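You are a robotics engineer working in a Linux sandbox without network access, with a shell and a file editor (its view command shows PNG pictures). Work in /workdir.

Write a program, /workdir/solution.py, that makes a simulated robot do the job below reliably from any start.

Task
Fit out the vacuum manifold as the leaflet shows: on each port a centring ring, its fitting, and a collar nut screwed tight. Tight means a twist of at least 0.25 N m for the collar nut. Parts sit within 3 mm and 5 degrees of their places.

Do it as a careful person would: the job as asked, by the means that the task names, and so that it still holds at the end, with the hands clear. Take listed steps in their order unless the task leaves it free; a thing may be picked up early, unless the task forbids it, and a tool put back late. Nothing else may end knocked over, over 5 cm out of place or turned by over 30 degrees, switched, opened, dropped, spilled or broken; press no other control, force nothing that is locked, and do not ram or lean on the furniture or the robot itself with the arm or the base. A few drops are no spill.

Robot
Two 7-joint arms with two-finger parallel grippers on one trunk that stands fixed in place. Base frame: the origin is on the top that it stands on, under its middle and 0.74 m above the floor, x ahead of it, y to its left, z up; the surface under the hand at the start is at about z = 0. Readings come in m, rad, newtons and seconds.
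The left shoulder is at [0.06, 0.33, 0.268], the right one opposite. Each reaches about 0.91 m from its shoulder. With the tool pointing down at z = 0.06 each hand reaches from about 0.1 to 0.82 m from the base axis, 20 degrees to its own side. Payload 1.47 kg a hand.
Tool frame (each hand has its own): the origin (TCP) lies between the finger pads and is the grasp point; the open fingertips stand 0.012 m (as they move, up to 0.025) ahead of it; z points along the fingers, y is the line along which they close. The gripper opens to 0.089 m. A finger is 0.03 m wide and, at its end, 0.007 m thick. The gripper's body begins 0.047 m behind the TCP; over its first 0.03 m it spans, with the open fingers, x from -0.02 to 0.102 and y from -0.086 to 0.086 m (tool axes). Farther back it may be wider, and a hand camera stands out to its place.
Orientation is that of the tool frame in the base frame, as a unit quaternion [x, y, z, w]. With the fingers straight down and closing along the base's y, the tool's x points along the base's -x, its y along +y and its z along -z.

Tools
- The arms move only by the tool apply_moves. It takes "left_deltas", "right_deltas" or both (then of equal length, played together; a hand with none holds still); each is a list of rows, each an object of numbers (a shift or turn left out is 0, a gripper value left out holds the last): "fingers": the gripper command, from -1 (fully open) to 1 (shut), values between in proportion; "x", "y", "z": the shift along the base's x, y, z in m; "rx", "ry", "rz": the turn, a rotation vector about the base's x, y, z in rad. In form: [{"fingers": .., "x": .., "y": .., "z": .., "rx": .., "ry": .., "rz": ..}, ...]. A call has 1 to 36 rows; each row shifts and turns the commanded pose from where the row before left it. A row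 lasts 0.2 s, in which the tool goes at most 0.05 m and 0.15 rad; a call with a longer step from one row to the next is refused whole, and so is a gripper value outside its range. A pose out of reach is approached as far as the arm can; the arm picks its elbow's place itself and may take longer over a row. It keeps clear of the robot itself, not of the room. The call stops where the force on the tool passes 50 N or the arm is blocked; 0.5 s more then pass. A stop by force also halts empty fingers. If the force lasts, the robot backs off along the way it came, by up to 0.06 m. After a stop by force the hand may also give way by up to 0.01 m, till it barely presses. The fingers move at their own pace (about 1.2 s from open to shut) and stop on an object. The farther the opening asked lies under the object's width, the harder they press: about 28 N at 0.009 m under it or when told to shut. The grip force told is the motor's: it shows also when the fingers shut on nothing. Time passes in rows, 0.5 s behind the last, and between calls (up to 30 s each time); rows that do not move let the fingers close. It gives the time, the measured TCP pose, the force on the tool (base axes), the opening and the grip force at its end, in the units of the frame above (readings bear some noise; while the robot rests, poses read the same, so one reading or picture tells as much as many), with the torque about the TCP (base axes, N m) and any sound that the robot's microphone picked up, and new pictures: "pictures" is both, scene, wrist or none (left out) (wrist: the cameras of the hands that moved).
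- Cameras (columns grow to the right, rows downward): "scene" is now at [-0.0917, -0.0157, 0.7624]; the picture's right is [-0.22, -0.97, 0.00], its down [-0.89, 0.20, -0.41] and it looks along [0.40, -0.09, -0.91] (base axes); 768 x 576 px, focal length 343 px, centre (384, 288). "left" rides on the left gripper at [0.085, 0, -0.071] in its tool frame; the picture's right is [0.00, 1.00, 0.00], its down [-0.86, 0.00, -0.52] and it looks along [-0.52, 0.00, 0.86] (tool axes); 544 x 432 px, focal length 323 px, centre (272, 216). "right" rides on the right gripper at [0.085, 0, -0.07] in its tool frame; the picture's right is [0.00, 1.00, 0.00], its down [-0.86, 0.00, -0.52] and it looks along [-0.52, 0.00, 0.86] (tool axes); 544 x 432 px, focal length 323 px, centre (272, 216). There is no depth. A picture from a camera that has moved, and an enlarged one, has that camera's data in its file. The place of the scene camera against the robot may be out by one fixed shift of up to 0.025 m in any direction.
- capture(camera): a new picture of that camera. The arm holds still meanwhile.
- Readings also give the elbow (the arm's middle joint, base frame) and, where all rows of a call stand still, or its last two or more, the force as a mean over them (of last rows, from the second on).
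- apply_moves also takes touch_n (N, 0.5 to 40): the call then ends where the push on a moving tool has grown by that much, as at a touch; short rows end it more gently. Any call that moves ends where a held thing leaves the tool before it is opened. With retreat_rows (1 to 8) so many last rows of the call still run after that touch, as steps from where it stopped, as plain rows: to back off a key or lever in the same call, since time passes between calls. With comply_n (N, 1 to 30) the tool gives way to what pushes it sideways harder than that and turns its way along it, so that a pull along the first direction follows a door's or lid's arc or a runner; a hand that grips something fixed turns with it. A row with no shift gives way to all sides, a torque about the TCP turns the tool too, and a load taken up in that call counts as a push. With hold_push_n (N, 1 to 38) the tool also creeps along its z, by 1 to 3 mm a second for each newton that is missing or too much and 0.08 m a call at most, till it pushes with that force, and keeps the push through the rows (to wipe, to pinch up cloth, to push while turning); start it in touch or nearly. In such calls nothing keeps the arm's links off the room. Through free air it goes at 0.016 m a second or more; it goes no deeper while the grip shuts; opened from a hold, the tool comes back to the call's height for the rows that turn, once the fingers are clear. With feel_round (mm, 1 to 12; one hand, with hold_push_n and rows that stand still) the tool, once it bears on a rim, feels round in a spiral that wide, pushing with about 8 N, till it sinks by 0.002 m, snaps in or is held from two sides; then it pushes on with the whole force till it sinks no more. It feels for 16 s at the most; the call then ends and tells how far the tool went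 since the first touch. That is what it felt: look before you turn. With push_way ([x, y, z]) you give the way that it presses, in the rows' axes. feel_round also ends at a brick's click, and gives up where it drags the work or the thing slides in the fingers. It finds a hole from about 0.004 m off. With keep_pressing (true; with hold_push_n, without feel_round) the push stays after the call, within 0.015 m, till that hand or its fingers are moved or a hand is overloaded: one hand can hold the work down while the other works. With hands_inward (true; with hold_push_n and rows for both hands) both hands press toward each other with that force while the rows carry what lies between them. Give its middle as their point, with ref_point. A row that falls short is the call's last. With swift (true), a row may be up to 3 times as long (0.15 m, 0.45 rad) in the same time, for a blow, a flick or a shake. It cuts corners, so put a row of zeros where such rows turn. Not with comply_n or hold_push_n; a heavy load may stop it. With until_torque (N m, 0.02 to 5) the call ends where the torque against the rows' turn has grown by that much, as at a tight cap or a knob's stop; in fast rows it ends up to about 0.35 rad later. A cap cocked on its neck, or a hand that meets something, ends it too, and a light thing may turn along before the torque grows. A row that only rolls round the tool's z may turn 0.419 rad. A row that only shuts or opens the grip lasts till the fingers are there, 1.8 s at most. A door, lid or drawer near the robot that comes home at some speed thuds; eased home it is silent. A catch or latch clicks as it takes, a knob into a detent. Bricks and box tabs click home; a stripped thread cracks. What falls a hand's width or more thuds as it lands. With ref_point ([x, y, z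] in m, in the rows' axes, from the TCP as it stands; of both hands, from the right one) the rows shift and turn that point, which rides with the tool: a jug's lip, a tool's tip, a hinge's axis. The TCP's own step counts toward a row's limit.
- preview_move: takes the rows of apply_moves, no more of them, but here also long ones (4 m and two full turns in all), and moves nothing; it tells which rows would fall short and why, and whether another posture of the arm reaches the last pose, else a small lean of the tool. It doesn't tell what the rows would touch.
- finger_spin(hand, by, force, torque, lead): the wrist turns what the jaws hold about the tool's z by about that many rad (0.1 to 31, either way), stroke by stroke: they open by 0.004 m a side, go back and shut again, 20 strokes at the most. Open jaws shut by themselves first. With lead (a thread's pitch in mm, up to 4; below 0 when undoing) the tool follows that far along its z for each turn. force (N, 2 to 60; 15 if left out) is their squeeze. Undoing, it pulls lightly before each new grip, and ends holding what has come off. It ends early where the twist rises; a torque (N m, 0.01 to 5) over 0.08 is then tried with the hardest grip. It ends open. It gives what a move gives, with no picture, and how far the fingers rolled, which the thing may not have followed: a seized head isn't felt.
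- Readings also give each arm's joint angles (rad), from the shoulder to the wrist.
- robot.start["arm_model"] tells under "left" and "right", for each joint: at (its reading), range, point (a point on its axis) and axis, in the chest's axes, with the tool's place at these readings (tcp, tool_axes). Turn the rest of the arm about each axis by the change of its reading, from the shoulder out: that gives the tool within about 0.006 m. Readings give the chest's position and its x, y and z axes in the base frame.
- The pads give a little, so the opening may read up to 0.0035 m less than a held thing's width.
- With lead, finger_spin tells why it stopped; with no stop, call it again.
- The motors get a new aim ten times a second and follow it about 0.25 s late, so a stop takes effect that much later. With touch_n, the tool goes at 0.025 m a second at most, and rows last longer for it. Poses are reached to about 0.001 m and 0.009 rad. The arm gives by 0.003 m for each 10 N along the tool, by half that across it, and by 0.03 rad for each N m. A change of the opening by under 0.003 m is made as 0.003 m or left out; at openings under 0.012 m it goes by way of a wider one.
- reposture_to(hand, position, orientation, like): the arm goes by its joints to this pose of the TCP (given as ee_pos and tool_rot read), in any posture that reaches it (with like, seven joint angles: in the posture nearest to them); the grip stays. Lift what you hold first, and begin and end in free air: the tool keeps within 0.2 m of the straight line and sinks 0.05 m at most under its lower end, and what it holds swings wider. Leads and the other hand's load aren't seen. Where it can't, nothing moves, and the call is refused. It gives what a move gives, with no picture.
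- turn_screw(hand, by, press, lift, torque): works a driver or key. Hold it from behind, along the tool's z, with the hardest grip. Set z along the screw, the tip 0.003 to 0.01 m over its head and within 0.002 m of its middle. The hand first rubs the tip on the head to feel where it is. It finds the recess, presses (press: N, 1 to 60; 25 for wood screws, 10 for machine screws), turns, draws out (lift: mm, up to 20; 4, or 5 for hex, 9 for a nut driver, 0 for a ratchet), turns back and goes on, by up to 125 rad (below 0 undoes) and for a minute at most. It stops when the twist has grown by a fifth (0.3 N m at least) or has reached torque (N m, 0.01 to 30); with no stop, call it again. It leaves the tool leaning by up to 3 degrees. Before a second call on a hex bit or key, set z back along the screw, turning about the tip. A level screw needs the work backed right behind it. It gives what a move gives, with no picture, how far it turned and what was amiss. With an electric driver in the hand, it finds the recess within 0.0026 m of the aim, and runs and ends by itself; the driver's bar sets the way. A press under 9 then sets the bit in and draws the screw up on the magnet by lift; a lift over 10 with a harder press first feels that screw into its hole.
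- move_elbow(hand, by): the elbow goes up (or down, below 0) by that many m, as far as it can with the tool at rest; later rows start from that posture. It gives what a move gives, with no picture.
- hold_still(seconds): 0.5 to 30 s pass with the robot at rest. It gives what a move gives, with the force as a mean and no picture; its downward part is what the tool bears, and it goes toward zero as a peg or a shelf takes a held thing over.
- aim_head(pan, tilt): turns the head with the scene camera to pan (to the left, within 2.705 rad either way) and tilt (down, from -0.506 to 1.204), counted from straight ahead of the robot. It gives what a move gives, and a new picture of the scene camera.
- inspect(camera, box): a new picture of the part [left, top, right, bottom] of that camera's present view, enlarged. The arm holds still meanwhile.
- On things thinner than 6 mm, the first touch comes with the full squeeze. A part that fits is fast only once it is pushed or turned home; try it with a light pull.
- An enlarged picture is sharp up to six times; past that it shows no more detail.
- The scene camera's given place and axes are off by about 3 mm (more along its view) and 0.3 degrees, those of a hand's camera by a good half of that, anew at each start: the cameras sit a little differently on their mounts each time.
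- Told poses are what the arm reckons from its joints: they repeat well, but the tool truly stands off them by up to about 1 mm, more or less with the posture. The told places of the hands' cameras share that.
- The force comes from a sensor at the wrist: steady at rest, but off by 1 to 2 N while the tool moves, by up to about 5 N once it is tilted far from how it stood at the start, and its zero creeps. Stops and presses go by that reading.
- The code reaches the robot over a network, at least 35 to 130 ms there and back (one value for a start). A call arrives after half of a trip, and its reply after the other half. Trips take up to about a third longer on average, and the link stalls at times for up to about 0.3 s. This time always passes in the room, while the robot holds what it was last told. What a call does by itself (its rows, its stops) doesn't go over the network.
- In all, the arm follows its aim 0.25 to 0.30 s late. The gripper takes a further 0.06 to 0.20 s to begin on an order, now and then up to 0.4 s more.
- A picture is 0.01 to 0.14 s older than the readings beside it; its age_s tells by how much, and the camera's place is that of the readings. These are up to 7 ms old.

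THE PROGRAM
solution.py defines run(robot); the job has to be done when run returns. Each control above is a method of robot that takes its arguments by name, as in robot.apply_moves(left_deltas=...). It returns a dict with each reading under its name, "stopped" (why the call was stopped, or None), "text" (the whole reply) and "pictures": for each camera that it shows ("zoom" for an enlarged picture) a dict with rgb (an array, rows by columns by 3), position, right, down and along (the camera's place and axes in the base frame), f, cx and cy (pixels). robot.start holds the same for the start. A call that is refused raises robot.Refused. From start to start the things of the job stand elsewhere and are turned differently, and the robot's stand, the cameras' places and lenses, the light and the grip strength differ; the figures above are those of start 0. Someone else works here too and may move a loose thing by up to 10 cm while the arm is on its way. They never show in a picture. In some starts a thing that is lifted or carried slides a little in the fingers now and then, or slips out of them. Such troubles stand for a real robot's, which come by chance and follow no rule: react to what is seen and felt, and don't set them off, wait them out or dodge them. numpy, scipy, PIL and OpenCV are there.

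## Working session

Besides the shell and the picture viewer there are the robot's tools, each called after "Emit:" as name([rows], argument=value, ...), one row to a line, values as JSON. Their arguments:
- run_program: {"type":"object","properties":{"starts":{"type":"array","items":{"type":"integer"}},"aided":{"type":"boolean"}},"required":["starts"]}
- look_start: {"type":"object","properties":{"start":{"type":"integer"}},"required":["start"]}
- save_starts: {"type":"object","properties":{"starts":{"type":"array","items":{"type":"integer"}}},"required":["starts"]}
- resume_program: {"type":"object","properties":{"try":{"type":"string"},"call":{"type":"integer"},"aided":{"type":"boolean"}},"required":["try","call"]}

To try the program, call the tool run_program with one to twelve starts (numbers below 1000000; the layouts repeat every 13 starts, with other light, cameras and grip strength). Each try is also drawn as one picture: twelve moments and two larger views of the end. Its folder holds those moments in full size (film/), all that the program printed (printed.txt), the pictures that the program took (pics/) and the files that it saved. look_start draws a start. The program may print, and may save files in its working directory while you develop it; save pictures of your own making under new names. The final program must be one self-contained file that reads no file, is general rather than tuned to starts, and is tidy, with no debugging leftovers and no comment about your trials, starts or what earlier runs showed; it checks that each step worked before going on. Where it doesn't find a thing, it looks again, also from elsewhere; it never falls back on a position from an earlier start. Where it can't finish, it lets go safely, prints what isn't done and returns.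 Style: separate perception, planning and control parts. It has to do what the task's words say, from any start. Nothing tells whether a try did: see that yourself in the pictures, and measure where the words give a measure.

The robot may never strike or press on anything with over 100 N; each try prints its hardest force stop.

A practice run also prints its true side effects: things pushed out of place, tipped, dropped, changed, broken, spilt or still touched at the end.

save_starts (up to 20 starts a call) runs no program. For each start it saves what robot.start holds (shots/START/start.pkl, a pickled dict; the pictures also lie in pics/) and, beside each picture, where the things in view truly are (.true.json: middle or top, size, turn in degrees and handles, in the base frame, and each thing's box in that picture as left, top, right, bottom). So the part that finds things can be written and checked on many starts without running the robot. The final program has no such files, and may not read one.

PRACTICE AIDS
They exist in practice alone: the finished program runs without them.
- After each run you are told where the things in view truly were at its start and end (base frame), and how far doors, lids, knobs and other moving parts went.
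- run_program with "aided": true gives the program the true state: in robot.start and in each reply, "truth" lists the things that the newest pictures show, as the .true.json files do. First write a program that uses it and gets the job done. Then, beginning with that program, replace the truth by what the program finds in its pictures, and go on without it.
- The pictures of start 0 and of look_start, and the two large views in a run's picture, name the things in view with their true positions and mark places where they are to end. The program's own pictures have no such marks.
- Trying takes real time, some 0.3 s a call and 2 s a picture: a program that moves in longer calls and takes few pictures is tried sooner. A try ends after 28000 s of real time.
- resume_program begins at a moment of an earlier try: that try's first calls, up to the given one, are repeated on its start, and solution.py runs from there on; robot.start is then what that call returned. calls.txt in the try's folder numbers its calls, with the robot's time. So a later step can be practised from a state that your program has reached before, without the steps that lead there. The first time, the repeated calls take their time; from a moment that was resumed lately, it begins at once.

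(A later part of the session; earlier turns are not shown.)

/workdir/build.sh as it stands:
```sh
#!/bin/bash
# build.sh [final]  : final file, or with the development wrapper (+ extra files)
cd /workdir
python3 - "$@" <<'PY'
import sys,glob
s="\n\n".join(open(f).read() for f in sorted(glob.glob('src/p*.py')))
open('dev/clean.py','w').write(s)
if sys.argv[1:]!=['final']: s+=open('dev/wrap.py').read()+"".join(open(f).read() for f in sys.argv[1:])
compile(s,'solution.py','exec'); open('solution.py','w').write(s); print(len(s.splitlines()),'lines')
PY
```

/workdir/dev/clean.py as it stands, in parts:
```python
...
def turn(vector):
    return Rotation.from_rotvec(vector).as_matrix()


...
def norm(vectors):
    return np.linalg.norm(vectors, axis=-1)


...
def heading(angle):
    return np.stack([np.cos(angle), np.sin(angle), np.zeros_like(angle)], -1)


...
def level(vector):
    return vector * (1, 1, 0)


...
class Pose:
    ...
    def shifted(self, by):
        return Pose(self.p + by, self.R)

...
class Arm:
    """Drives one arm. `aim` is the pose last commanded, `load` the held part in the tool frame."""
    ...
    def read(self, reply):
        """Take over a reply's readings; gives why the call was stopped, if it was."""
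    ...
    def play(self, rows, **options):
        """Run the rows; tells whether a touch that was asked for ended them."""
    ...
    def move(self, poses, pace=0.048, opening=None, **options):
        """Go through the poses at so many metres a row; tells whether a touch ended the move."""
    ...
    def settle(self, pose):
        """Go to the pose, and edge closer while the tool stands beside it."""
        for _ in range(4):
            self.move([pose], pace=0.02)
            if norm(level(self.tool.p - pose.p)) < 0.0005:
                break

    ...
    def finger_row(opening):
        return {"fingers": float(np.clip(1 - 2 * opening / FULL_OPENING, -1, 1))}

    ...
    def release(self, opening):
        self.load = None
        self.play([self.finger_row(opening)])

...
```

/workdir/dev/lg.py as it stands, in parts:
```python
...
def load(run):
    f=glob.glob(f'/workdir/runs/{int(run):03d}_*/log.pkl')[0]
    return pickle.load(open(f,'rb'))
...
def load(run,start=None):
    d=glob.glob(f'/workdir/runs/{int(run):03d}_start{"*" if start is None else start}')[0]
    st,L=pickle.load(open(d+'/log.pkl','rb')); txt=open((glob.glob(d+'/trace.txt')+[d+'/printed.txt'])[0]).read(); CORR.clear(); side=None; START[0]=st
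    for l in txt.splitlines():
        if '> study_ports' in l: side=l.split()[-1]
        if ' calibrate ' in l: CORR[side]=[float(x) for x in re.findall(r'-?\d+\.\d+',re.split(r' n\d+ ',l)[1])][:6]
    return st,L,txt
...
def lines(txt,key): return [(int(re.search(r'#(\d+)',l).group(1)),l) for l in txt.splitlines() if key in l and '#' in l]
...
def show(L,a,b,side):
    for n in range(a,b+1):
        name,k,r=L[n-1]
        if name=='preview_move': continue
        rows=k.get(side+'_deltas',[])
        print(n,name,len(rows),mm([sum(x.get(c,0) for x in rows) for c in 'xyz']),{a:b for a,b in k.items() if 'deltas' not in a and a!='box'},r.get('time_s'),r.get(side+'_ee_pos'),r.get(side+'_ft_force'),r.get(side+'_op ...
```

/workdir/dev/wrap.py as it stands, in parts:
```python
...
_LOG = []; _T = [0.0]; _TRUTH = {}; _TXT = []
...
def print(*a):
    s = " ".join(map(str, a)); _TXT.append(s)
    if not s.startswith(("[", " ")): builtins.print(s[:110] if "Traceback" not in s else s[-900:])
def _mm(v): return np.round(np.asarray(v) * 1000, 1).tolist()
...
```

```bash
cd /workdir; bash build.sh >/dev/null; cat dev/nuts.py; python3 - <<'E'
exec(open('dev/lg.py').read())
for s,a,b in ((21,226,238),(24,217,229)):
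    st,L,txt=load(15,s)
    print('-----',s)
    side=[k for k in ('left','right') if L[b-5][1].get(k+'_deltas')]
    side=side[0] if side else 'right'
    show(L,a,b,side)
    for n,l in lines(txt,''):
        if a<=n<=b: print(l[:260])
E
```

```text
exec(open('/workdir/dev/lg.py').read())
for d in sorted(sum((glob.glob(f'/workdir/runs/{int(r):03d}_start*') for r in sys.argv[1:]),[])):
    run,s=d.split('/')[-1].split('_start'); st,L,txt=load(run,s)
    for n,l in lines(txt,' line_up '):
        if '<ring' in l or '<port' in l: continue
        k=n+1
        while k<len(L) and k<n+12 and not (L[k-1][0]=='apply_moves' and 'touch_n' in L[k-1][1] and any(len(v)>=6 for a,v in L[k-1][1].items() if 'deltas' in a)): k+=1
        if k>=n+12 or k>=len(L): continue
        side=[a for a in L[k-1][1] if 'deltas' in a][0][:-7]; r=L[k-1][2]; r0=state(L,k-1); p=np.array(r[side+'_ee_pos'])
        def T(j): return {t[0].split()[-1]:(np.array(t[1]),t[2]) for t in truth(L,j,None,p,0.03)}
        a,b=T(k-1),T(k)
        print(run,s,side[0],l.split('<')[1].split()[0],'STOP' if r['stopped'] else '    ','dtcp',mm(p-r0[side+'_ee_pos']),'dF',np.round(np.subtract(r[side+'_ft_force'],r0[side+'_ft_force']),1).tolist(),'M',r[side+'_moment'],' '.join(f"{q[:3]}{np.round((b[q][0]-a[q][0])*1000).astype(int).tolist()}t{b[q][1]}" for q in a if q in b and (norm(b[q][0]-a[q][0])>0 or b[q][1])).replace(', ',','))
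----- 21
226 apply_moves 1 [0, 0, 0] {} 396.7 [0.3222, -0.3335, 0.0299] [-0.5, -0.1, 0.3] 0.05  []
227 apply_moves 5 [0.0, -0.0, 60.3] {} 398.3 [0.322, -0.3338, 0.0905] [0.2, -0.1, -2.0] 0.05  [('ar nut', [0.322, -0.334, 0.074], 0)]
229 apply_moves 13 [-61.8, 225.4, 124.1] {} 401.6 [0.26, -0.1078, 0.2147] [0.0, -0.1, -1.8] 0.05  [('sensor', [0.261, -0.107, 0.108], 0), ('g ring', [0.26, -0.108, 0.079], 0), ('ar nut', [0.26, -0.108, 0.198], 0)]
230 inspect 0 [0, 0, 0] {'camera': 'right'} None None None None  [('sensor', [0.261, -0.107, 0.108], 0), ('g ring', [0.26, -0.108, 0.079], 0), ('ar nut', [0.26, -0.108, 0.198], 0)]
231 apply_moves 2 [1.0, 0.8, -46.2] {'touch_n': 3} 404.4 [0.2613, -0.1071, 0.1681] [0.1, 0.0, -1.8] 0.05  [('sensor', [0.261, -0.107, 0.108], 0), ('g ring', [0.26, -0.108, 0.079], 0), ('ar nut', [0.261, -0.107, 0.151], 0)]
232 apply_moves 2 [-0.1, -0.1, 0.1] {} 405.4 [0.2614, -0.107, 0.1683] [0.1, 0.0, -1.9] 0.05  [('sensor', [0.261, -0.107, 0.108], 0), ('g ring', [0.26, -0.108, 0.079], 0), ('ar nut', [0.261, -0.107, 0.151], 0)]
233 apply_moves 3 [-0.1, -0.1, -58.5] {'touch_n': 3} 408.5 [0.2612, -0.1078, 0.1098] [0.0, 0.0, -1.7] 0.05  [('sensor', [0.261, -0.107, 0.108], 0), ('g ring', [0.26, -0.108, 0.079], 0), ('ar nut', [0.261, -0.108, 0.093], 0)]
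234 apply_moves 8 [-0.0, 0.3, -7.0] {'touch_n': 3} 410.6 [0.2605, -0.108, 0.1043] [-0.7, 1.0, -2.3] 0.0497 stopped in row 7 (right hand): the force on the tool changed by as much as  [('sensor', [0.26, -0.108, 0.103], 4), ('g ring', [0.264, -0.099, 0.071], 0), ('ar nut', [0.26, -0.108, 0.086], 0)]
235 apply_moves 1 [0, 0, 0] {} 411.6 [0.2616, -0.1081, 0.1045] [0.0, 0.0, -0.4] 0.0644  [('sensor', [0.26, -0.107, 0.103], 3), ('ar nut', [0.26, -0.108, 0.086], 0)]
236 apply_moves 7 [0.0, 0.0, 110.1] {} 413.6 [0.2617, -0.1079, 0.2143] [0.0, 0.1, -0.5] 0.0644  [('sensor', [0.26, -0.107, 0.103], 3), ('ar nut', [0.26, -0.108, 0.086], 0)]
237 inspect 0 [0, 0, 0] {'camera': 'right'} None None None None  [('sensor', [0.26, -0.107, 0.103], 3), ('ar nut', [0.26, -0.108, 0.086], 0)]
238 move_elbow 0 [0, 0, 0] {'hand': 'right', 'by': 0.2} 414.9 [0.2614, -0.1079, 0.214] [-0.1, 0.0, -0.3] 0.0644  [('sensor', [0.26, -0.107, 0.103], 3), ('ar nut', [0.26, -0.108, 0.086], 0)]
[397 #226]    grip right <nut [322.5, -333.3, 0.0] ax[0.0, 0.0, 1.0] l0.93 s0.76> -> True tcp[322.2, -333.5, 29.9] F[-0.5, -0.1, 0.3] op0.05 sq27.6 held<nut [322.2, -333.3, 0.0] ax[0.0, 0.0, 1.0] l1.00 s1.00>
[398 #227] > put_on 1
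[402 #229]    approach  -> <goal right [260.3, -108.3, 96.9] st[0.84, 0.3, 0.1, -0.0, -0.0, -1.53] c0.00> 
[402 #230]    find_held <pose [260.0, -107.8, 214.7]> <nut [-0.3, 0.0, 29.9] ax[0.003, -0.0, -1.0] l1.00 s1.00> 0.0500 -> <nut [0.1, 0.1, 29.9] ax[0.003, -0.0, -1.0] l1.00 s0.88> 
[402 #230]    line_up 1 <sensor [260.2, -108.2, 82.0] ax[0.0, 0.0, 1.0] l1.00 s1.00> -> <sensor [261.3, -107.5, 82.0] ax[0.0, 0.0, 1.0] l0.83 s0.83> 
[411 #234]    lower_onto <sensor [261.3, -107.5, 82.0] ax[0.0, 0.0, 1.0] l0.83 s0.83> -> True tcp[260.5, -108.0, 104.3] F[-0.7, 1.0, -2.3] op0.0497 sq24.1 held<nut [260.6, -108.3, 74.4] ax[0.0, 0.005, 1.0] l1.00 s1.00>
[414 #237]    uppermost 1 -> <nut [259.7, -107.2, 72.3] ax[0.001, -0.008, 1.0] l0.75 s0.96> home[260.2, -108.2]
[414 #237] > turn_nut 1 <nut [259.7, -107.2, 72.3] ax[0.001, -0.008, 1.0] l0.75 s0.96> 1
----- 24
217 apply_moves 1 [0, 0, 0] {} 384.3 [0.3657, -0.2977, 0.0297] [0.2, 0.4, 0.0] 0.0492  []
218 apply_moves 5 [0.1, 0.1, 60.5] {} 385.9 [0.3659, -0.2975, 0.0901] [0.3, 0.4, -1.8] 0.0492  [('ar nut', [0.365, -0.298, 0.073], 0)]
220 apply_moves 13 [-104.5, 190.6, 124.1] {} 389.2 [0.2607, -0.1074, 0.2145] [0.2, 0.1, -1.8] 0.0492  [('g ring', [0.26, -0.107, 0.079], 0), ('sensor', [0.26, -0.107, 0.108], 0), ('ar nut', [0.261, -0.108, 0.198], 0)]
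221 inspect 0 [0, 0, 0] {'camera': 'right'} None None None None  [('g ring', [0.26, -0.107, 0.079], 0), ('sensor', [0.26, -0.107, 0.108], 0), ('ar nut', [0.261, -0.108, 0.198], 0)]
222 apply_moves 2 [-1.6, 1.7, -46.2] {'touch_n': 3} 392.0 [0.2597, -0.1052, 0.1682] [0.0, 0.6, -1.9] 0.0492  [('g ring', [0.26, -0.107, 0.079], 0), ('sensor', [0.26, -0.107, 0.108], 0), ('ar nut', [0.26, -0.106, 0.151], 0)]
223 apply_moves 2 [-0.1, -0.1, -0.0] {} 393.0 [0.2597, -0.1052, 0.168] [0.1, 0.1, -1.8] 0.0492  [('g ring', [0.26, -0.107, 0.079], 0), ('sensor', [0.26, -0.107, 0.108], 0), ('ar nut', [0.26, -0.106, 0.151], 0)]
224 apply_moves 3 [-0.1, -0.1, -58.4] {'touch_n': 3} 396.1 [0.2589, -0.1057, 0.1095] [0.1, 0.4, -2.1] 0.0492  [('g ring', [0.26, -0.107, 0.079], 0), ('sensor', [0.26, -0.107, 0.108], 0), ('ar nut', [0.259, -0.107, 0.093], 0)]
225 apply_moves 8 [0.3, 0.1, -6.9] {'touch_n': 3} 397.9 [0.2607, -0.1058, 0.1052] [0.0, 0.0, -0.1] 0.0492 stopped in row 7 (right hand): the force on the tool passed its limit at 50 [('g ring', [0.26, -0.11, 0.082], 9), ('sensor', [0.26, -0.106, 0.11], 9), ('ar nut', [0.26, -0.108, 0.086], 0)]
226 hold_still 0 [0, 0, 0] {'seconds': 0.5} 399.0 [0.2607, -0.1058, 0.1052] [0.1, 0.2, -0.4] 0.0492  [('g ring', [0.26, -0.11, 0.082], 9), ('sensor', [0.26, -0.106, 0.11], 9), ('ar nut', [0.26, -0.108, 0.086], 0)]
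227 apply_moves 1 [0, 0, 0] {} 400.2 [0.2607, -0.1058, 0.1052] [0.2, 0.3, -0.4] 0.0636  [('g ring', [0.26, -0.11, 0.082], 9), ('sensor', [0.26, -0.106, 0.11], 9), ('ar nut', [0.26, -0.108, 0.086], 0)]
228 apply_moves 4 [0.0, 0.0, 59.6] {'touch_n': 10} 403.4 [0.2607, -0.1066, 0.1647] [-0.1, -0.1, -0.4] 0.0636  [('g ring', [0.26, -0.11, 0.082], 9), ('sensor', [0.26, -0.106, 0.11], 9), ('ar nut', [0.26, -0.108, 0.086], 0)]
229 capture 0 [0, 0, 0] {'camera': 'right'} None None None None  [('g ring', [0.26, -0.11, 0.082], 9), ('sensor', [0.26, -0.106, 0.11], 9), ('ar nut', [0.26, -0.108, 0.086], 0)]
[384 #217]    grip right <nut [365.5, -297.9, -0.0] ax[0.0, 0.0, 1.0] l0.95 s0.83> -> True tcp[365.7, -297.7, 29.7] F[0.2, 0.4, 0.0] op0.0492 sq27.3 held<nut [365.4, -297.8, -0.0] ax[-0.0, 0.0, 1.0] l1.00 s1.00>
[386 #218] > put_on 1
[389 #220]    approach  -> <goal right [261.3, -106.9, 96.7] st[0.84, 0.3, 0.1, 0.0, -0.0, 0.21] c0.00> 
[389 #221]    find_held <pose [260.7, -107.4, 214.5]> <nut [-0.4, 0.0, 29.7] ax[0.002, -0.0, -1.0] l1.00 s1.00> 0.0492 -> <nut [-0.2, 0.6, 29.7] ax[0.002, -0.0, -1.0] l1.00 s0.86> 
[389 #221]    line_up 1 <sensor [261.2, -107.1, 82.0] ax[0.0, 0.0, 1.0] l1.00 s1.00> -> <sensor [259.9, -105.8, 82.0] ax[0.0, 0.0, 1.0] l0.88 s0.89> 
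[398 #225]    STOP apply_moves stopped in row 7 (right hand): the force on the tool passed its limit at 50 N (the readings are from after the stop); the commanded pose is now the measured one
[398 #225] > back_off 
[403 #229]    look  -> . -nut
```

```bash
cd /workdir; python3 dev/nuts.py 15 14 2>&1 | cut -c1-220 | head -80
```

```text
015 12 r sensor STOP dtcp [0.5, -0.1, -6.6] dF [-3.1, 0.4, 2.8] M [0.14, -0.41, -0.07] nut[0,0,-7]t0
015 12 r nozzle STOP dtcp [0.5, 0.9, -5.8] dF [3.4, 1.6, -1.3] M [0.07, 0.04, -0.04] nut[-1,2,-7]t0
015 19 l plug STOP dtcp [0.8, -0.7, -6.7] dF [1.3, -1.2, -1.0] M [-0.04, 0.0, -0.02] nut[1,-1,-7]t0
015 19 r sensor STOP dtcp [-1.2, 0.5, -6.3] dF [-0.7, 0.1, 0.9] M [0.02, -0.05, 0.01] nut[-1,0,-6]t3
015 19 r nozzle STOP dtcp [-0.2, 0.2, -7.2] dF [-2.2, -1.5, -0.4] M [0.0, -0.13, 0.03] nut[0,0,-8]t0
015 20 r plug STOP dtcp [0.2, -0.5, -6.9] dF [0.1, -1.2, 1.2] M [-0.03, 0.04, -0.01] nut[1,-1,-7]t0
015 20 r sensor STOP dtcp [-0.6, -0.2, -6.9] dF [-2.2, 0.5, -0.3] M [0.02, -0.04, 0.04] nut[-1,0,-7]t0
015 20 r nozzle STOP dtcp [0.5, 0.2, -6.4] dF [0.0, 0.4, 1.8] M [-0.01, 0.08, 0.0] nut[0,1,-6]t3
015 21 l plug STOP dtcp [-0.3, 0.1, -6.7] dF [-0.2, -1.1, 0.6] M [0.05, -0.09, -0.01] nut[0,0,-7]t0
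015 21 r sensor STOP dtcp [-0.7, -0.2, -5.5] dF [-0.7, 1.0, -0.6] M [0.0, 0.08, -0.09] sen[-1,-1,-5]t4 rin[4,9,-8]t0 nut[-1,0,-7]t0
015 22 l plug STOP dtcp [0.5, -0.3, -6.1] dF [0.8, -0.7, -1.3] M [0.04, 0.03, 0.02] nut[1,0,-7]t0
015 22 l sensor STOP dtcp [-0.2, -0.4, -6.0] dF [-0.1, -1.7, -0.6] M [0.07, 0.02, 0.0] nut[0,-1,-6]t0
015 22 l nozzle STOP dtcp [0.3, -0.1, -5.9] dF [1.3, -0.3, 0.8] M [0.13, 0.09, 0.0] nut[0,0,-6]t0
015 23 l plug STOP dtcp [1.0, -0.8, -5.6] dF [0.6, -0.6, -0.8] M [0.01, 0.08, 0.02] nut[1,0,-7]t0
015 23 l sensor STOP dtcp [-0.3, -0.6, -6.6] dF [-0.4, -1.4, 0.9] M [0.09, 0.04, 0.0] nut[0,-1,-7]t0
015 23 l nozzle STOP dtcp [0.8, -0.5, -6.2] dF [0.5, 0.0, 0.7] M [0.08, 0.06, 0.0] nut[1,-1,-7]t0
015 24 r plug STOP dtcp [-0.2, -0.5, -5.2] dF [-0.1, 0.0, 0.1] M [0.02, 0.03, 0.01] nut[-1,0,-5]t2
015 24 r sensor STOP dtcp [1.8, -0.1, -4.3] dF [-0.1, -0.4, 2.0] M [-0.09, 0.06, 0.01] rin[0,-3,3]t9 sen[0,1,2]t9 nut[1,-1,-7]t0
015 24 l nozzle STOP dtcp [-0.9, -1.0, -6.0] dF [-0.5, -1.1, -1.0] M [0.05, -0.09, -0.03] nut[-2,-2,-7]t0
015 25 r plug STOP dtcp [-0.6, -0.5, -6.7] dF [0.7, 0.3, 0.4] M [-0.13, 0.35, 0.03] nut[-1,0,-7]t0
015 25 r sensor STOP dtcp [-0.2, 0.0, -6.2] dF [0.5, 0.0, -1.3] M [0.03, -0.06, -0.01] nut[0,0,-6]t0
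015 25 r nozzle STOP dtcp [-1.3, 1.6, -7.1] dF [-1.1, 1.1, -3.4] M [0.2, 0.02, -0.01] nut[-1,1,-7]t0
015 28 r plug STOP dtcp [0.1, 0.9, -6.6] dF [0.7, 0.7, -1.4] M [0.05, 0.0, 0.01] nut[0,1,-7]t0
015 28 r sensor STOP dtcp [0.1, 0.2, -5.4] dF [0.0, 0.4, -0.2] M [0.04, 0.09, 0.0] nut[0,0,-6]t3
015 28 l nozzle      dtcp [0.0, -0.5, -6.5] dF [-0.2, 0.2, 0.0] M [0.12, -0.15, 0.0] nut[0,0,-7]t0
015 29 l plug STOP dtcp [0.9, -0.2, -5.9] dF [0.8, -0.5, -0.8] M [0.0, -0.05, 0.02] nut[1,-1,-7]t0
015 29 l sensor STOP dtcp [0.3, 0.1, -7.3] dF [-0.9, 0.6, 0.3] M [0.14, -0.03, 0.0] nut[0,0,-7]t0
015 29 l nozzle STOP dtcp [0.0, 0.0, -6.2] dF [-0.1, -0.4, 0.6] M [0.1, -0.02, -0.02] rin[0,0,0]t180 nut[0,0,-7]t0
015 30 l plug STOP dtcp [0.4, 0.3, -6.3] dF [1.0, -0.3, 0.1] M [-0.04, 0.05, 0.02] nut[1,0,-7]t0
015 30 l sensor STOP dtcp [0.7, 0.9, -6.7] dF [1.1, -0.6, -2.3] M [0.05, 0.07, -0.01] sen[0,-1,0]t0 nut[1,1,-7]t0
015 30 r nozzle STOP dtcp [0.7, 0.5, -6.3] dF [0.3, 1.7, -0.7] M [-0.08, 0.17, 0.03] nut[1,1,-7]t0
```

```bash
cd /workdir; sed -n 228,238p runs/015_start21/calls.txt | cut -c1-200; ls dev; python3 - <<'E'
exec(open('dev/lg.py').read())
st,L,txt=load(15,21)
for t in L[232][2]['truth']: print(t)
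print()
for t in L[233][2]['truth']: print(t)
print(L[233][2]['text'])
E
```

```text
228 398.4 s preview_move
229 401.6 s apply_moves
230 401.6 s inspect
231 404.4 s apply_moves
232 405.4 s apply_moves
233 408.5 s apply_moves
234 410.6 s apply_moves
235 411.6 s apply_moves
236 413.6 s apply_moves
237 413.6 s inspect
238 414.9 s move_elbow
base.py
clean.py
drops.py
dry.py
ed.py
gmap.py
kin.py
lg.py
m1.py
m2.py
m3.py
m4.py
m5.py
news.py
nuts.py
t1.py
t2.py
t3.py
vis.py
wrap.py
{'name': 'centring ring', 'centre': [0.26, -0.198, 0.079], 'size': [0.036, 0.036, 0.014], 'yaw': 142.0, 'tilt': 0, 'foot_top_z': [0.072, 0.086]}
{'name': 'vent plug', 'centre': [0.26, -0.018, 0.106], 'size': [0.036, 0.036, 0.047], 'yaw': -31.0, 'tilt': 0, 'foot_top_z': [0.082, 0.129]}
{'name': 'centring ring', 'centre': [0.26, -0.018, 0.079], 'size': [0.036, 0.036, 0.014], 'yaw': 34.0, 'tilt': 0, 'foot_top_z': [0.072, 0.086]}
{'name': 'vacuum sensor', 'centre': [0.261, -0.107, 0.108], 'size': [0.036, 0.036, 0.052], 'yaw': -29.0, 'tilt': 0, 'foot_top_z': [0.082, 0.134]}
{'name': 'centring ring', 'centre': [0.26, -0.108, 0.079], 'size': [0.036, 0.036, 0.014], 'yaw': -20.0, 'tilt': 0, 'foot_top_z': [0.072, 0.086]}
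{'name': 'hose nozzle', 'centre': [0.26, -0.198, 0.106], 'size': [0.036, 0.036, 0.048], 'yaw': -51.0, 'tilt': 0, 'foot_top_z': [0.082, 0.13]}
{'name': 'collar nut', 'centre': [0.26, -0.018, 0.08], 'size': [0.05, 0.05, 0.026], 'yaw': 140.0, 'tilt': 0, 'foot_top_z': [0.067, 0.093]}
{'name': 'collar nut', 'centre': [0.144, -0.188, 0.013], 'size': [0.05, 0.05, 0.026], 'yaw': 71.0, 'tilt': 0, 'foot_top_z': [0.0, 0.026]}
{'name': 'collar nut', 'centre': [0.261, -0.108, 0.093], 'size': [0.05, 0.05, 0.026], 'yaw': -21.0, 'tilt': 0, 'foot_top_z': [0.08, 0.106]}
{'name': 'hand nut', 'centre': [0.26, 0.518, 0.084], 'size': [0.03, 0.03, 0.017], 'yaw': -90.0, 'tilt': 0, 'foot_top_z': [0.075, 0.092]}
{'name': 'leaflet', 'centre': [0.56, -0.173, 0.133], 'size': [0.42, 0.193, 0.265], 'yaw': -91.0, 'tilt': 0, 'foot_top_z': [0.0, 0.265]}
{'name': 'pump cover', 'centre': [0.26, 0.472, 0.077], 'size': [0.114, 0.054, 0.021], 'yaw': -90.0, 'tilt': 0, 'foot_top_z': [0.066, 0.087]}
{'name': 'hand nut', 'centre': [0.26, 0.426, 0.084], 'size': [0.03, 0.03, 0.017], 'yaw': -90.0, 'tilt': 0, 'foot_top_z': [0.075, 0.092]}
{'name': 'bearing plate', 'centre': [0.26, 0.472, 0.061], 'size': [0.114, 0.051, 0.01], 'yaw': -90.0, 'tilt': 0, 'foot_top_z': [0.056, 0.066]}
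{'name': 'wear plate', 'centre': [0.26, 0.472, 0.052], 'size': [0.114, 0.048, 0.008], 'yaw': -90.0, 'tilt': 0, 'foot_top_z': [0.048, 0.056]}
{'name': 'stirrer gland', 'centre': [0.262, -0.469, 0.077], 'size': [0.026, 0.026, 0.046], 'yaw': -90.0, 'tilt': 0, 'foot_top_z': [0.054, 0.1]}

{'name': 'centring ring', 'centre': [0.26, -0.198, 0.079], 'size': [0.036, 0.036, 0.014], 'yaw': 142.0, 'tilt': 0, 'foot_top_z': [0.072, 0.086]}
{'name': 'vent plug', 'centre': [0.26, -0.018, 0.106], 'size': [0.036, 0.036, 0.047], 'yaw': -31.0, 'tilt': 0, 'foot_top_z': [0.082, 0.129]}
{'name': 'centring ring', 'centre': [0.26, -0.018, 0.079], 'size': [0.036, 0.036, 0.014], 'yaw': 34.0, 'tilt': 0, 'foot_top_z': [0.072, 0.086]}
{'name': 'vacuum sensor', 'centre': [0.26, -0.108, 0.103], 'size': [0.036, 0.036, 0.052], 'yaw': -34.0, 'tilt': 4, 'foot_top_z': [0.076, 0.13]}
{'name': 'centring ring', 'centre': [0.264, -0.099, 0.071], 'size': [0.036, 0.036, 0.014], 'yaw': -10.0, 'tilt': 0, 'foot_top_z': [0.064, 0.078]}
{'name': 'hose nozzle', 'centre': [0.26, -0.198, 0.106], 'size': [0.036, 0.036, 0.048], 'yaw': -51.0, 'tilt': 0, 'foot_top_z': [0.082, 0.13]}
{'name': 'collar nut', 'centre': [0.26, -0.018, 0.08], 'size': [0.05, 0.05, 0.026], 'yaw': 140.0, 'tilt': 0, 'foot_top_z': [0.067, 0.093]}
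{'name': 'collar nut', 'centre': [0.144, -0.188, 0.013], 'size': [0.05, 0.05, 0.026], 'yaw': 71.0, 'tilt': 0, 'foot_top_z': [0.0, 0.026]}
{'name': 'collar nut', 'centre': [0.26, -0.108, 0.086], 'size': [0.05, 0.05, 0.026], 'yaw': -25.0, 'tilt': 0, 'foot_top_z': [0.073, 0.1]}
{'name': 'hand nut', 'centre': [0.26, 0.518, 0.084], 'size': [0.03, 0.03, 0.017], 'yaw': -90.0, 'tilt': 0, 'foot_top_z': [0.075, 0.092]}
{'name': 'leaflet', 'centre': [0.56, -0.173, 0.133], 'size': [0.42, 0.193, 0.265], 'yaw': -91.0, 'tilt': 0, 'foot_top_z': [0.0, 0.265]}
{'name': 'pump cover', 'centre': [0.26, 0.472, 0.077], 'size': [0.114, 0.054, 0.021], 'yaw': -90.0, 'tilt': 0, 'foot_top_z': [0.066, 0.087]}
{'name': 'hand nut', 'centre': [0.26, 0.426, 0.084], 'size': [0.03, 0.03, 0.017], 'yaw': -90.0, 'tilt': 0, 'foot_top_z': [0.075, 0.092]}
{'name': 'bearing plate', 'centre': [0.26, 0.472, 0.061], 'size': [0.114, 0.051, 0.01], 'yaw': -90.0, 'tilt': 0, 'foot_top_z': [0.056, 0.066]}
{'name': 'wear plate', 'centre': [0.26, 0.472, 0.052], 'size': [0.114, 0.048, 0.008], 'yaw': -90.0, 'tilt': 0, 'foot_top_z': [0.048, 0.056]}
{'name': 'stirrer gland', 'centre': [0.262, -0.469, 0.077], 'size': [0.026, 0.026, 0.046], 'yaw': -90.0, 'tilt': 0, 'foot_top_z': [0.054, 0.1]}
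right_elbow: [-0.0288, -0.328, 0.552]
right joints allow a turn about the tool's z of: [2.269, -5.411]
chest position: [-0.0, -0.0002, 0.2682]
chest axes: [[1.0, 0.0, 0.0], [0.0, 1.0, 0.0], [0.0, 0.0, 1.0]]
head pan, tilt: [-0.108, 1.056]
stopped in row 7 (right hand): the force on the tool changed by as much as was asked; the commanded pose now lies on the row's line, as far along as the tool got
```

```bash
cd /workdir; cat > dev/h1.py <<'E'

def _tr(arm):
    out=[]
    for t in _LOG[-1][2].get("truth",[]):
        if norm(level(np.array(t["centre"])-arm.tool.p))<0.03: out.append(f"{t['name'][-3:]}{[round(c*1000) for c in t['centre']]}y{t['yaw']:.0f}t{t['tilt']}")
    return " ".join(sorted(out)).replace(", ",",")
def _run(robot):
    arm=Arm(robot,"right")
    for k in range(16):
        reply=robot.apply_moves(right_deltas=[{"z":-0.0005}])
        arm.read(reply)
        builtins.print(k,_mm(arm.tool.p),arm.force.tolist(),_tr(arm),(reply["stopped"] or "")[:60])
    for k in range(8):
        reply=robot.apply_moves(right_deltas=[{"z":0.001}])
        arm.read(reply)
        builtins.print(k,_mm(arm.tool.p),arm.force.tolist(),_tr(arm),(reply["stopped"] or "")[:60])
E
bash build.sh dev/h1.py
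```

```text
1765 lines
```

Emit:
resume_program(try="015_start21", call=233, aided=true)

```text
start 21: the program ran to its end; ended at 428 s after 26 calls; force stops 0; side effects: manifold collar2 is still touched; picture: runs/016_start21/film.png
truly, at the start (base frame, m): centring ring middle [0.347, -0.041, 0.007], turned 88.0 degrees; vent plug middle [0.443, 0.181, 0.024], turned 10.0 degrees; centring ring middle [0.403, -0.047, 0.007], turned 3.0 degrees; vacuum sensor middle [0.347, 0.046, 0.026], turned -8.0 degrees; centring ring middle [0.289, 0.182, 0.007], turned 11.0 degrees; hose nozzle middle [0.145, -0.093, 0.024], turned -59.0 degrees; collar nut middle [0.4, -0.15, 0.013], turned 120.0 degrees; collar nut middle [0.144, -0.188, 0.013], turned 71.0 degrees; collar nut middle [0.323, -0.334, 0.013], turned -71.0 degrees; leaflet middle [0.56, -0.173, 0.133], turned -91.0 degrees; stirrer gland middle [0.262, -0.469, 0.077], turned -90.0 degrees; stem thermometer middle [0.2, -0.469, 0.049], turned -90.0 degrees; paddle stirrer middle [0.475, -0.565, 0.09], turned -90.0 degrees; gland cap middle [0.3, -0.58, 0.007], turned -90.0 degrees; scrap tray middle [0.29, 0.287, 0.018], turned -90.0 degrees
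truly, at the end (base frame, m): centring ring middle [0.26, -0.198, 0.079], turned 142.0 degrees; vent plug middle [0.26, -0.018, 0.106], turned -31.0 degrees; vacuum sensor middle [0.261, -0.108, 0.108], turned -29.0 degrees; hose nozzle middle [0.26, -0.198, 0.106], turned -51.0 degrees; collar nut middle [0.26, -0.018, 0.08], turned 140.0 degrees; collar nut middle [0.144, -0.188, 0.013], turned 71.0 degrees; collar nut middle [0.26, -0.108, 0.092], turned -22.0 degrees; hand nut middle [0.26, 0.518, 0.084], turned -90.0 degrees; leaflet middle [0.56, -0.173, 0.133], turned -91.0 degrees; pump cover middle [0.26, 0.472, 0.077], turned -90.0 degrees; hand nut middle [0.26, 0.426, 0.084], turned -90.0 degrees; bearing plate middle [0.26, 0.472, 0.061], turned -90.0 degrees; wear plate middle [0.26, 0.472, 0.052], turned -90.0 degrees; stem thermometer middle [0.2, -0.469, 0.049], turned -90.0 degrees; leaflet middle [0.539, 0.472, 0.133], turned -90.0 degrees; scrap tray middle [0.29, 0.287, 0.018], turned -90.0 degrees
8,79]y-20t0 nut[261,-108,92]y-21t0 sor[261,-107,108]y-29t0 
3 [260.9, -108.0, 107.8] [0.0, -0.1, -1.8] ing[260,-108,79]y-20t0 nut[261,-108,91]y-21t0 sor[261,-107,108]y-29t0 
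4 [260.9, -108.1, 107.9] [0.1, -0.1, -1.8] ing[260,-108,79]y-20t0 nut[261,-108,91]y-21t0 sor[261,-107,108]y-29t0 
5 [260.9, -108.3, 106.8] [0.0, -0.1, -1.8] ing[260,-108,79]y-20t0 nut[261,-108,90]y-21t0 sor[261,-107,108]y-29t0 
6 [260.9, -108.3, 106.3] [0.1, -0.2, -1.9] ing[260,-108,79]y-20t0 nut[261,-108,89]y-21t0 sor[261,-107,108]y-29t0 
7 [260.9, -108.4, 106.3] [0.1, -0.1, -1.9] ing[260,-108,79]y-20t0 nut[261,-108,90]y-21t0 sor[261,-107,108]y-29t0 
8 [261.0, -108.0, 105.3] [0.0, -0.1, -1.9] ing[260,-108,79]y-20t0 nut[261,-108,89]y-21t0 sor[261,-107,108]y-29t0 
9 [261.0, -108.1, 104.8] [0.1, -0.2, -2.0] ing[260,-108,79]y-20t0 nut[261,-108,88]y-21t0 sor[261,-107,108]y-29t0 
10 [260.8, -108.1, 104.8] [-0.7, -0.4, -1.9] ing[260,-108,79]y-20t0 nut[261,-108,88]y-22t3 sor[261,-108,108]y-29t0 
11 [260.8, -108.1, 104.3] [-0.2, -0.3, -2.0] ing[260,-108,79]y-20t0 nut[261,-108,87]y-22t3 sor[261,-108,108]y-29t0 
12 [260.8, -108.1, 103.8] [0.1, -0.2, -1.6] ing[260,-108,79]y-20t0 nut[261,-108,87]y-22t3 sor[261,-108,108]y-29t0 
13 [260.8, -108.1, 103.8] [-3.3, -0.1, 0.4] ing[260,-108,79]y-20t0 nut[261,-108,87]y-22t3 sor[261,-108,108]y-29t0 
14 [260.5, -108.0, 103.8] [-1.5, -0.7, 2.1] ing[260,-108,79]y-20t0 nut[261,-108,87]y-22t2 sor[261,-108,108]y-29t0 
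15 [260.2, -108.1, 103.3] [-4.4, -0.5, 3.7] ing[260,-108,79]y-20t0 nut[260,-108,86]y-22t0 sor[261,-108,108]y-29t0 
0 [260.2, -108.1, 103.3] [-3.4, 0.7, 0.8] ing[260,-108,79]y-20t0 nut[260,-108,86]y-22t0 sor[261,-108,108]y-29t0 
1 [260.2, -108.1, 103.3] [-2.6, 1.3, -1.6] ing[260,-108,79]y-20t0 nut[260,-108,86]y-22t0 sor[261,-108,108]y-29t0 
2 [260.2, -108.1, 103.3] [-1.5, 2.5, -4.3] ing[260,-108,79]y-20t0 nut[260,-108,86]y-22t0 sor[261,-108,108]y-29t0 
3 [260.8, -107.9, 105.1] [-2.0, -1.1, -2.3] ing[260,-108,79]y-20t0 nut[260,-108,88]y-22t0 sor[261,-108,108]y-29t0 
4 [261.3, -107.6, 107.1] [0.0, 0.0, -2.1] ing[260,-108,79]y-20t0 nut[261,-107,90]y-22t0 sor[261,-108,108]y-29t0 
5 [261.1, -108.0, 107.5] [0.0, -0.1, -2.0] ing[260,-108,79]y-20t0 nut[261,-108,90]y-22t0 sor[261,-108,108]y-29t0 
6 [260.9, -107.8, 108.6] [0.0, -0.2, -2.2] ing[260,-108,79]y-20t0 nut[261,-108,91]y-22t0 sor[261,-108,108]y-29t0 
7 [260.7, -107.8, 109.2] [0.1, 0.0, -2.1] ing[260,-108,79]y-20t0 nut[261,-108,92]y-22t0 sor[261,-108,108]y-29t0 
sim 428.0 real 24 cpu 1 calls 24 pics 0
```

```bash
cd /workdir; cat > dev/h1.py <<'E'

def _state(arm):
    return {t['name'][-3:]:t for t in _LOG[-1][2].get("truth",[]) if norm(level(np.array(t["centre"])-arm.tool.p))<0.03}
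def _tr(arm):
    return " ".join(f"{n}{[round(c*1000) for c in t['centre']]}y{t['yaw']:.0f}t{t['tilt']}" for n,t in sorted(_state(arm).items())).replace(", ",",")
def _run(robot):
    arm=Arm(robot,"right"); top=arm.tool; rng=np.random.default_rng(1)
    axis=top.shifted(np.array([0.2601,-0.1081,top.p[2]])-top.p)
    for k in range(120):
        pace=(0.001,0.0004)[k%2]
        off=heading(rng.uniform(0,6.28))*rng.uniform(0,0.0017)
        p=axis.shifted(off); arm.settle(p); before=_tr(arm); a=_state(arm); at=_mm(arm.tool.p-axis.p)[:2]
        try: r=arm.move([p.shifted(-Z*0.007)],pace=pace,touch_n=3)
        except Mishap as e: r="FORCE"
        b=_state(arm)
        ch=[(n,_mm(np.subtract(b[n]['centre'],a[n]['centre'])),b[n]['yaw']-a[n]['yaw'],b[n]['tilt']) for n in a if n in b]
        print(" ",k,pace,at,f"{norm(np.array(at)):.1f}",r,arm.force.tolist(),_mm(arm.tool.p-axis.p),str(ch).replace(".0","").replace(", ",","))
        if 'ing' not in b or b['ing']['tilt']>2 or b['sor']['tilt']>2: break
        arm.move([arm.tool.shifted(Z*(top.p[2]-arm.tool.p[2]))],pace=0.002)
E
bash build.sh dev/h1.py
```

```text
1768 lines
```

Emit:
resume_program(try="015_start21", call=233, aided=true)

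```text
start 21: the program ran to its end; ended at 415 s after 7 calls; force stops 0; side effects: manifold collar2 is still touched; picture: runs/017_start21/film.png
truly, at the start (base frame, m): centring ring middle [0.347, -0.041, 0.007], turned 88.0 degrees; vent plug middle [0.443, 0.181, 0.024], turned 10.0 degrees; centring ring middle [0.403, -0.047, 0.007], turned 3.0 degrees; vacuum sensor middle [0.347, 0.046, 0.026], turned -8.0 degrees; centring ring middle [0.289, 0.182, 0.007], turned 11.0 degrees; hose nozzle middle [0.145, -0.093, 0.024], turned -59.0 degrees; collar nut middle [0.4, -0.15, 0.013], turned 120.0 degrees; collar nut middle [0.144, -0.188, 0.013], turned 71.0 degrees; collar nut middle [0.323, -0.334, 0.013], turned -71.0 degrees; leaflet middle [0.56, -0.173, 0.133], turned -91.0 degrees; stirrer gland middle [0.262, -0.469, 0.077], turned -90.0 degrees; stem thermometer middle [0.2, -0.469, 0.049], turned -90.0 degrees; paddle stirrer middle [0.475, -0.565, 0.09], turned -90.0 degrees; gland cap middle [0.3, -0.58, 0.007], turned -90.0 degrees; scrap tray middle [0.29, 0.287, 0.018], turned -90.0 degrees
truly, at the end (base frame, m): centring ring middle [0.26, -0.198, 0.079], turned 142.0 degrees; vent plug middle [0.26, -0.018, 0.106], turned -31.0 degrees; vacuum sensor middle [0.259, -0.108, 0.108], turned -27.0 degrees; hose nozzle middle [0.26, -0.198, 0.106], turned -51.0 degrees; collar nut middle [0.26, -0.018, 0.08], turned 140.0 degrees; collar nut middle [0.144, -0.188, 0.013], turned 71.0 degrees; collar nut middle [0.26, -0.108, 0.086], turned -18.0 degrees; hand nut middle [0.26, 0.518, 0.084], turned -90.0 degrees; leaflet middle [0.56, -0.173, 0.133], turned -91.0 degrees; pump cover middle [0.26, 0.472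, 0.077], turned -90.0 degrees; hand nut middle [0.26, 0.426, 0.084], turned -90.0 degrees; bearing plate middle [0.26, 0.472, 0.061], turned -90.0 degrees; wear plate middle [0.26, 0.472, 0.052], turned -90.0 degrees; stem thermometer middle [0.2, -0.469, 0.049], turned -90.0 degrees; scrap tray middle [0.29, 0.287, 0.018], turned -90.0 degrees; leaflet middle [0.539, 0.472, 0.133], turned -90.0 degrees
sim 414.7 real 10 cpu 0 calls 5 pics 0
```

```bash
cd /workdir; cut -c1-190 runs/017*/trace.txt | head -130
```

```text
  0 0.001 [-2.1, -0.3] 2.1 True [0.5, 0.4, -2.2] [-0.4, 0.4, -4.4] [('sor',[0,0,0],0,0),('nut',[2,1,-7],3,0)]
sim 414.7 real 10 cpu 0 calls 5 pics 0
```

```bash
cd /workdir; sed -i "s/if 'ing' not in b or b\['ing'\]\['tilt'\]>2 or b\['sor'\]\['tilt'\]>2: break/if b['sor']['tilt']>2 or abs(b['sor']['centre'][2]-0.108)>0.0015: break/" dev/h1.py
python3 - <<'E'
s=open('/workdir/dev/h1.py').read()
s=s.replace("p=axis.shifted(off); arm.settle(p);","p=axis.shifted(off); arm.settle(p); axis=axis.shifted(Z*(0.093-_state(arm)['nut']['centre'][2])); top=axis; p=axis.shifted(off); arm.settle(p);")
s=s.replace("        arm.move([arm.tool.shifted(Z*(top","        if k%4==3:\n            arm.release(0.06); arm.move([Pose(np.array([0.2601,-0.1081,0.103]),top.R)]); arm.play([arm.finger_row(0)]); axis=top=Pose(np.array([0.2601,-0.1081,0.110]),top.R)\n        arm.move([arm.tool.shifted(Z*(top")
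open('/workdir/dev/h1.py','w').write(s)
E
bash build.sh dev/h1.py
```

```text
1770 lines
```

Emit:
resume_program(try="015_start21", call=233, aided=true)

```text
start 21: the program ran to its end; ended at 583 s after 124 calls; force stops 1, the hardest at 51 N; side effects: manifold gauge is still touched; manifold collar2 is still touched; picture: runs/018_start21/film.png
truly, at the start (base frame, m): centring ring middle [0.347, -0.041, 0.007], turned 88.0 degrees; vent plug middle [0.443, 0.181, 0.024], turned 10.0 degrees; centring ring middle [0.403, -0.047, 0.007], turned 3.0 degrees; vacuum sensor middle [0.347, 0.046, 0.026], turned -8.0 degrees; centring ring middle [0.289, 0.182, 0.007], turned 11.0 degrees; hose nozzle middle [0.145, -0.093, 0.024], turned -59.0 degrees; collar nut middle [0.4, -0.15, 0.013], turned 120.0 degrees; collar nut middle [0.144, -0.188, 0.013], turned 71.0 degrees; collar nut middle [0.323, -0.334, 0.013], turned -71.0 degrees; leaflet middle [0.56, -0.173, 0.133], turned -91.0 degrees; stirrer gland middle [0.262, -0.469, 0.077], turned -90.0 degrees; stem thermometer middle [0.2, -0.469, 0.049], turned -90.0 degrees; paddle stirrer middle [0.475, -0.565, 0.09], turned -90.0 degrees; gland cap middle [0.3, -0.58, 0.007], turned -90.0 degrees; scrap tray middle [0.29, 0.287, 0.018], turned -90.0 degrees
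truly, at the end (base frame, m): centring ring middle [0.26, -0.198, 0.079], turned 142.0 degrees; vent plug middle [0.26, -0.018, 0.106], turned -31.0 degrees; vacuum sensor middle [0.26, -0.108, 0.108], turned -28.0 degrees; hose nozzle middle [0.26, -0.198, 0.106], turned -51.0 degrees; collar nut middle [0.26, -0.018, 0.08], turned 140.0 degrees; collar nut middle [0.144, -0.188, 0.013], turned 71.0 degrees; collar nut middle [0.26, -0.108, 0.086], turned -7.0 degrees; hand nut middle [0.26, 0.518, 0.084], turned -90.0 degrees; leaflet middle [0.56, -0.173, 0.133], turned -91.0 degrees; pump cover middle [0.26, 0.472, 0.077], turned -90.0 degrees; hand nut middle [0.26, 0.426, 0.084], turned -90.0 degrees; bearing plate middle [0.26, 0.472, 0.061], turned -90.0 degrees; wear plate middle [0.26, 0.472, 0.052], turned -90.0 degrees; stem thermometer middle [0.2, -0.469, 0.049], turned -90.0 degrees; leaflet middle [0.539, 0.472, 0.133], turned -90.0 degrees; scrap tray middle [0.29, 0.287, 0.018], turned -90.0 degrees
fted(Z*(0.093-_state(arm)['nut']['centre'][2])); top=axis; p=axis.shifted(off); arm.settle(p); before=_tr(arm); a=_state(arm); at=_mm(arm.tool.p-axis.p)[:2]
                                                                                                                                     ~~~~~~~~~~^^^
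  File "solution.py", line 1225, in settle
    self.move([pose], pace=0.02)
    ~~~~~~~~~^^^^^^^^^^^^^^^^^^^
  File "solution.py", line 1213, in move
    if self.play([row | fingers for row in self.rows(poses + poses[-1:], pace, 0.148)], **options):
       ~~~~~~~~~^^^^^^^^^^^^^^^^^^^^^^^^^^^^^^^^^^^^^^^^^^^^^^^^^^^^^^^^^^^^^^^^^^^^^^^^^^^^^^^^^^
  File "solution.py", line 1206, in play
    raise Mishap(stopped)
<run_path>.Mishap: stopped in row 2 (right hand): the force on the tool passed its limit at 51 N (the readings are from after the stop); the commanded pose is now the measured one

sim 583.0 real 201 cpu 1 calls 122 pics 0
```

```bash
cd /workdir; cut -c1-150 runs/018*/trace.txt | head -125
```

```text
  0 0.001 [-2.0, 0.6] 2.1 True [0.2, 0.0, -1.6] [-0.6, 0.7, -4.3] [('sor',[0,0,0],0,0),('nut',[2,0,-7],3,0)]
  1 0.0004 [1.1, 1.2] 1.6 True [-2.1, -1.5, -1.1] [0.2, 0.1, -5.6] [('sor',[-1,-1,0],1,0),('nut',[-2,-1,-7],3,0)]
  2 0.001 [-0.3, 1.1] 1.1 True [0.0, -0.1, -1.9] [-0.3, 0.5, -5.1] [('sor',[0,0,0],0,0),('nut',[0,-1,-5],0,3)]
  3 0.0004 [0.3, -0.3] 0.4 True [0.1, 0.2, -2.0] [0.2, -0.7, -5.1] [('sor',[0,0,0],0,0),('nut',[-1,0,-5],1,1)]
  4 0.001 [-0.1, -0.5] 0.5 True [2.5, 2.0, -4.7] [0.3, -0.2, -7.3] [('sor',[0,0,0],0,0),('nut',[0,0,-8],1,0)]
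  5 0.0004 [0.1, -1.0] 1.0 True [2.0, 3.6, -2.8] [0.5, -0.5, -6.4] [('sor',[0,0,0],-1,0),('nut',[0,1,-7],-1,0)]
  6 0.001 [-0.8, 0.8] 1.1 True [1.9, -2.3, -1.7] [-0.2, 0.3, -5.7] [('sor',[0,0,0],0,0),('nut',[1,-1,-6],3,0)]
  7 0.0004 [0.0, 0.9] 0.9 True [-1.1, -1.4, -1.7] [-0.3, 0.2, -7.0] [('sor',[0,0,0],0,0),('nut',[0,-1,-8],0,0)]
  8 0.001 [0.4, 0.4] 0.6 True [0.1, 0.3, 0.3] [0.1, 0.2, -4.7] [('sor',[0,0,0],0,0),('nut',[-1,0,-7],4,0)]
  9 0.0004 [0.2, 0.1] 0.2 True [0.0, -0.1, -2.1] [0.2, 0.0, -7.3] [('sor',[0,0,0],0,0),('nut',[0,0,-8],0,0)]
  10 0.001 [0.1, -0.8] 0.8 True [0.5, 1.8, -2.9] [0.2, -0.4, -6.8] [('sor',[0,-1,0],0,0),('nut',[0,1,-7],0,0)]
  11 0.0004 [-1.6, 0.3] 1.6 True [3.8, -0.3, -3.4] [0.2, -0.3, -4.9] [('sor',[0,0,0],0,0),('nut',[2,-1,-7],0,0)]
  12 0.001 [1.2, 0.0] 1.2 True [-0.8, 0.2, -0.3] [1.0, 0.3, -4.6] [('sor',[0,0,0],0,0),('nut',[0,0,-5],0,0)]
  13 0.0004 [0.0, -0.3] 0.3 True [0.0, -0.1, -1.9] [0.0, -0.2, -5.0] [('sor',[0,0,0],0,0),('nut',[0,0,-6],0,3)]
  14 0.001 [1.0, 1.4] 1.7 True [1.8, 1.8, -5.2] [-0.1, 0.3, -6.9] [('sor',[0,0,0],0,0),('nut',[-2,-1,-7],0,0)]
  15 0.0004 [-0.3, 0.0] 0.3 True [1.1, 1.1, -3.5] [-0.4, 0.3, -6.5] [('sor',[0,0,0],0,0),('nut',[0,0,-6],0,0)]
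  16 0.001 [-1.1, -1.2] 1.6 True [-1.6, -2.0, 3.0] [0.3, 0.0, -3.5] [('sor',[0,0,0],0,0),('nut',[1,1,-7],0,0)]
  17 0.0004 [-1.4, -0.8] 1.6 True [0.6, 0.3, -0.8] [0.0, 0.3, -3.6] [('sor',[1,1,0],0,0),('nut',[1,0,-7],0,0)]
[583 #122]    STOP apply_moves stopped in row 2 (right hand): the force on the tool passed its limit at 51 N (the readings are from after the stop); t
Traceback (most recent call last):
  File "solution.py", line 1745, in run
    try: _run(proxy)
         ~~~~^^^^^^^
  File "solution.py", line 1761, in _run
    p=axis.shifted(off); arm.settle(p); axis=axis.shifted(Z*(0.093-_state(arm)['nut']['centre'][2])); top=axis; p=axis.shifted(off); arm.settle(p); be
                                                                                                                                     ~~~~~~~~~~^^^
  File "solution.py", line 1225, in settle
    self.move([pose], pace=0.02)
    ~~~~~~~~~^^^^^^^^^^^^^^^^^^^
  File "solution.py", line 1213, in move
    if self.play([row | fingers for row in self.rows(poses + poses[-1:], pace, 0.148)], **options):
       ~~~~~~~~~^^^^^^^^^^^^^^^^^^^^^^^^^^^^^^^^^^^^^^^^^^^^^^^^^^^^^^^^^^^^^^^^^^^^^^^^^^^^^^^^^^
  File "solution.py", line 1206, in play
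    raise Mishap(stopped)
<run_path>.Mishap: stopped in row 2 (right hand): the force on the tool passed its limit at 51 N (the readings are from after the stop); the commanded

sim 583.0 real 201 cpu 1 calls 122 pics 0
```

```bash
cd /workdir; cat > dev/h1.py <<'E'

_VAR="drop"
def _state(arm):
    return {t['name'][-3:]:t for t in _LOG[-1][2].get("truth",[]) if norm(level(np.array(t["centre"])-arm.tool.p))<0.03}
def _run(robot):
    arm=Arm(robot,"right"); rng=np.random.default_rng(1)
    axis=Pose(np.array([0.2601,-0.1080,0.1099]),arm.tool.R)
    for k in range(50):
        way=heading(rng.uniform(0,6.28)); off=way*rng.uniform(0.001,0.002)
        arm.move([axis.shifted(way*0.003)]); arm.settle(axis.shifted(off)); a=_state(arm); at=_mm(arm.tool.p-axis.p)[:2]
        if _VAR=="drop":
            r=arm.move([axis.shifted(off-Z*0.001)])
        else:
            try: r=arm.move([axis.shifted(off-Z*0.007)],pace=0.001,touch_n=3)
            except Mishap as e: r="FORCE"
        dz=_mm(arm.tool.p-axis.p)[2]
        arm.release(0.06); arm.move([axis.shifted(-Z*0.007)])
        b=_state(arm)
        ch=[(n,_mm(np.subtract(b[n]['centre'],a[n]['centre'])),b[n]['yaw']-a[n]['yaw'],b[n]['tilt']) for n in a if n in b]
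        print(" ",k,at,f"{norm(np.array(at)):.1f}",r,dz,a['nut']['centre'][2],str(ch).replace(".0","").replace(", ",","))
        if b['sor']['tilt']>2 or abs(b['sor']['centre'][2]-0.108)>0.0015: break
        arm.play([arm.finger_row(0)]); arm.move([axis],pace=0.002)
        if _state(arm)['nut']['centre'][2]<0.091:
            axis0=axis; arm.release(0.06); arm.move([axis.shifted(-Z*0.007)]); arm.play([arm.finger_row(0)]); arm.move([Pose(arm.aim.p,turn(Z*0.2)@arm.aim.R)]); arm.move([arm.aim.shifted(Z*0.007)],pace=0.002); arm.move([axis])
E
bash build.sh dev/h1.py
```

```text
1773 lines
```

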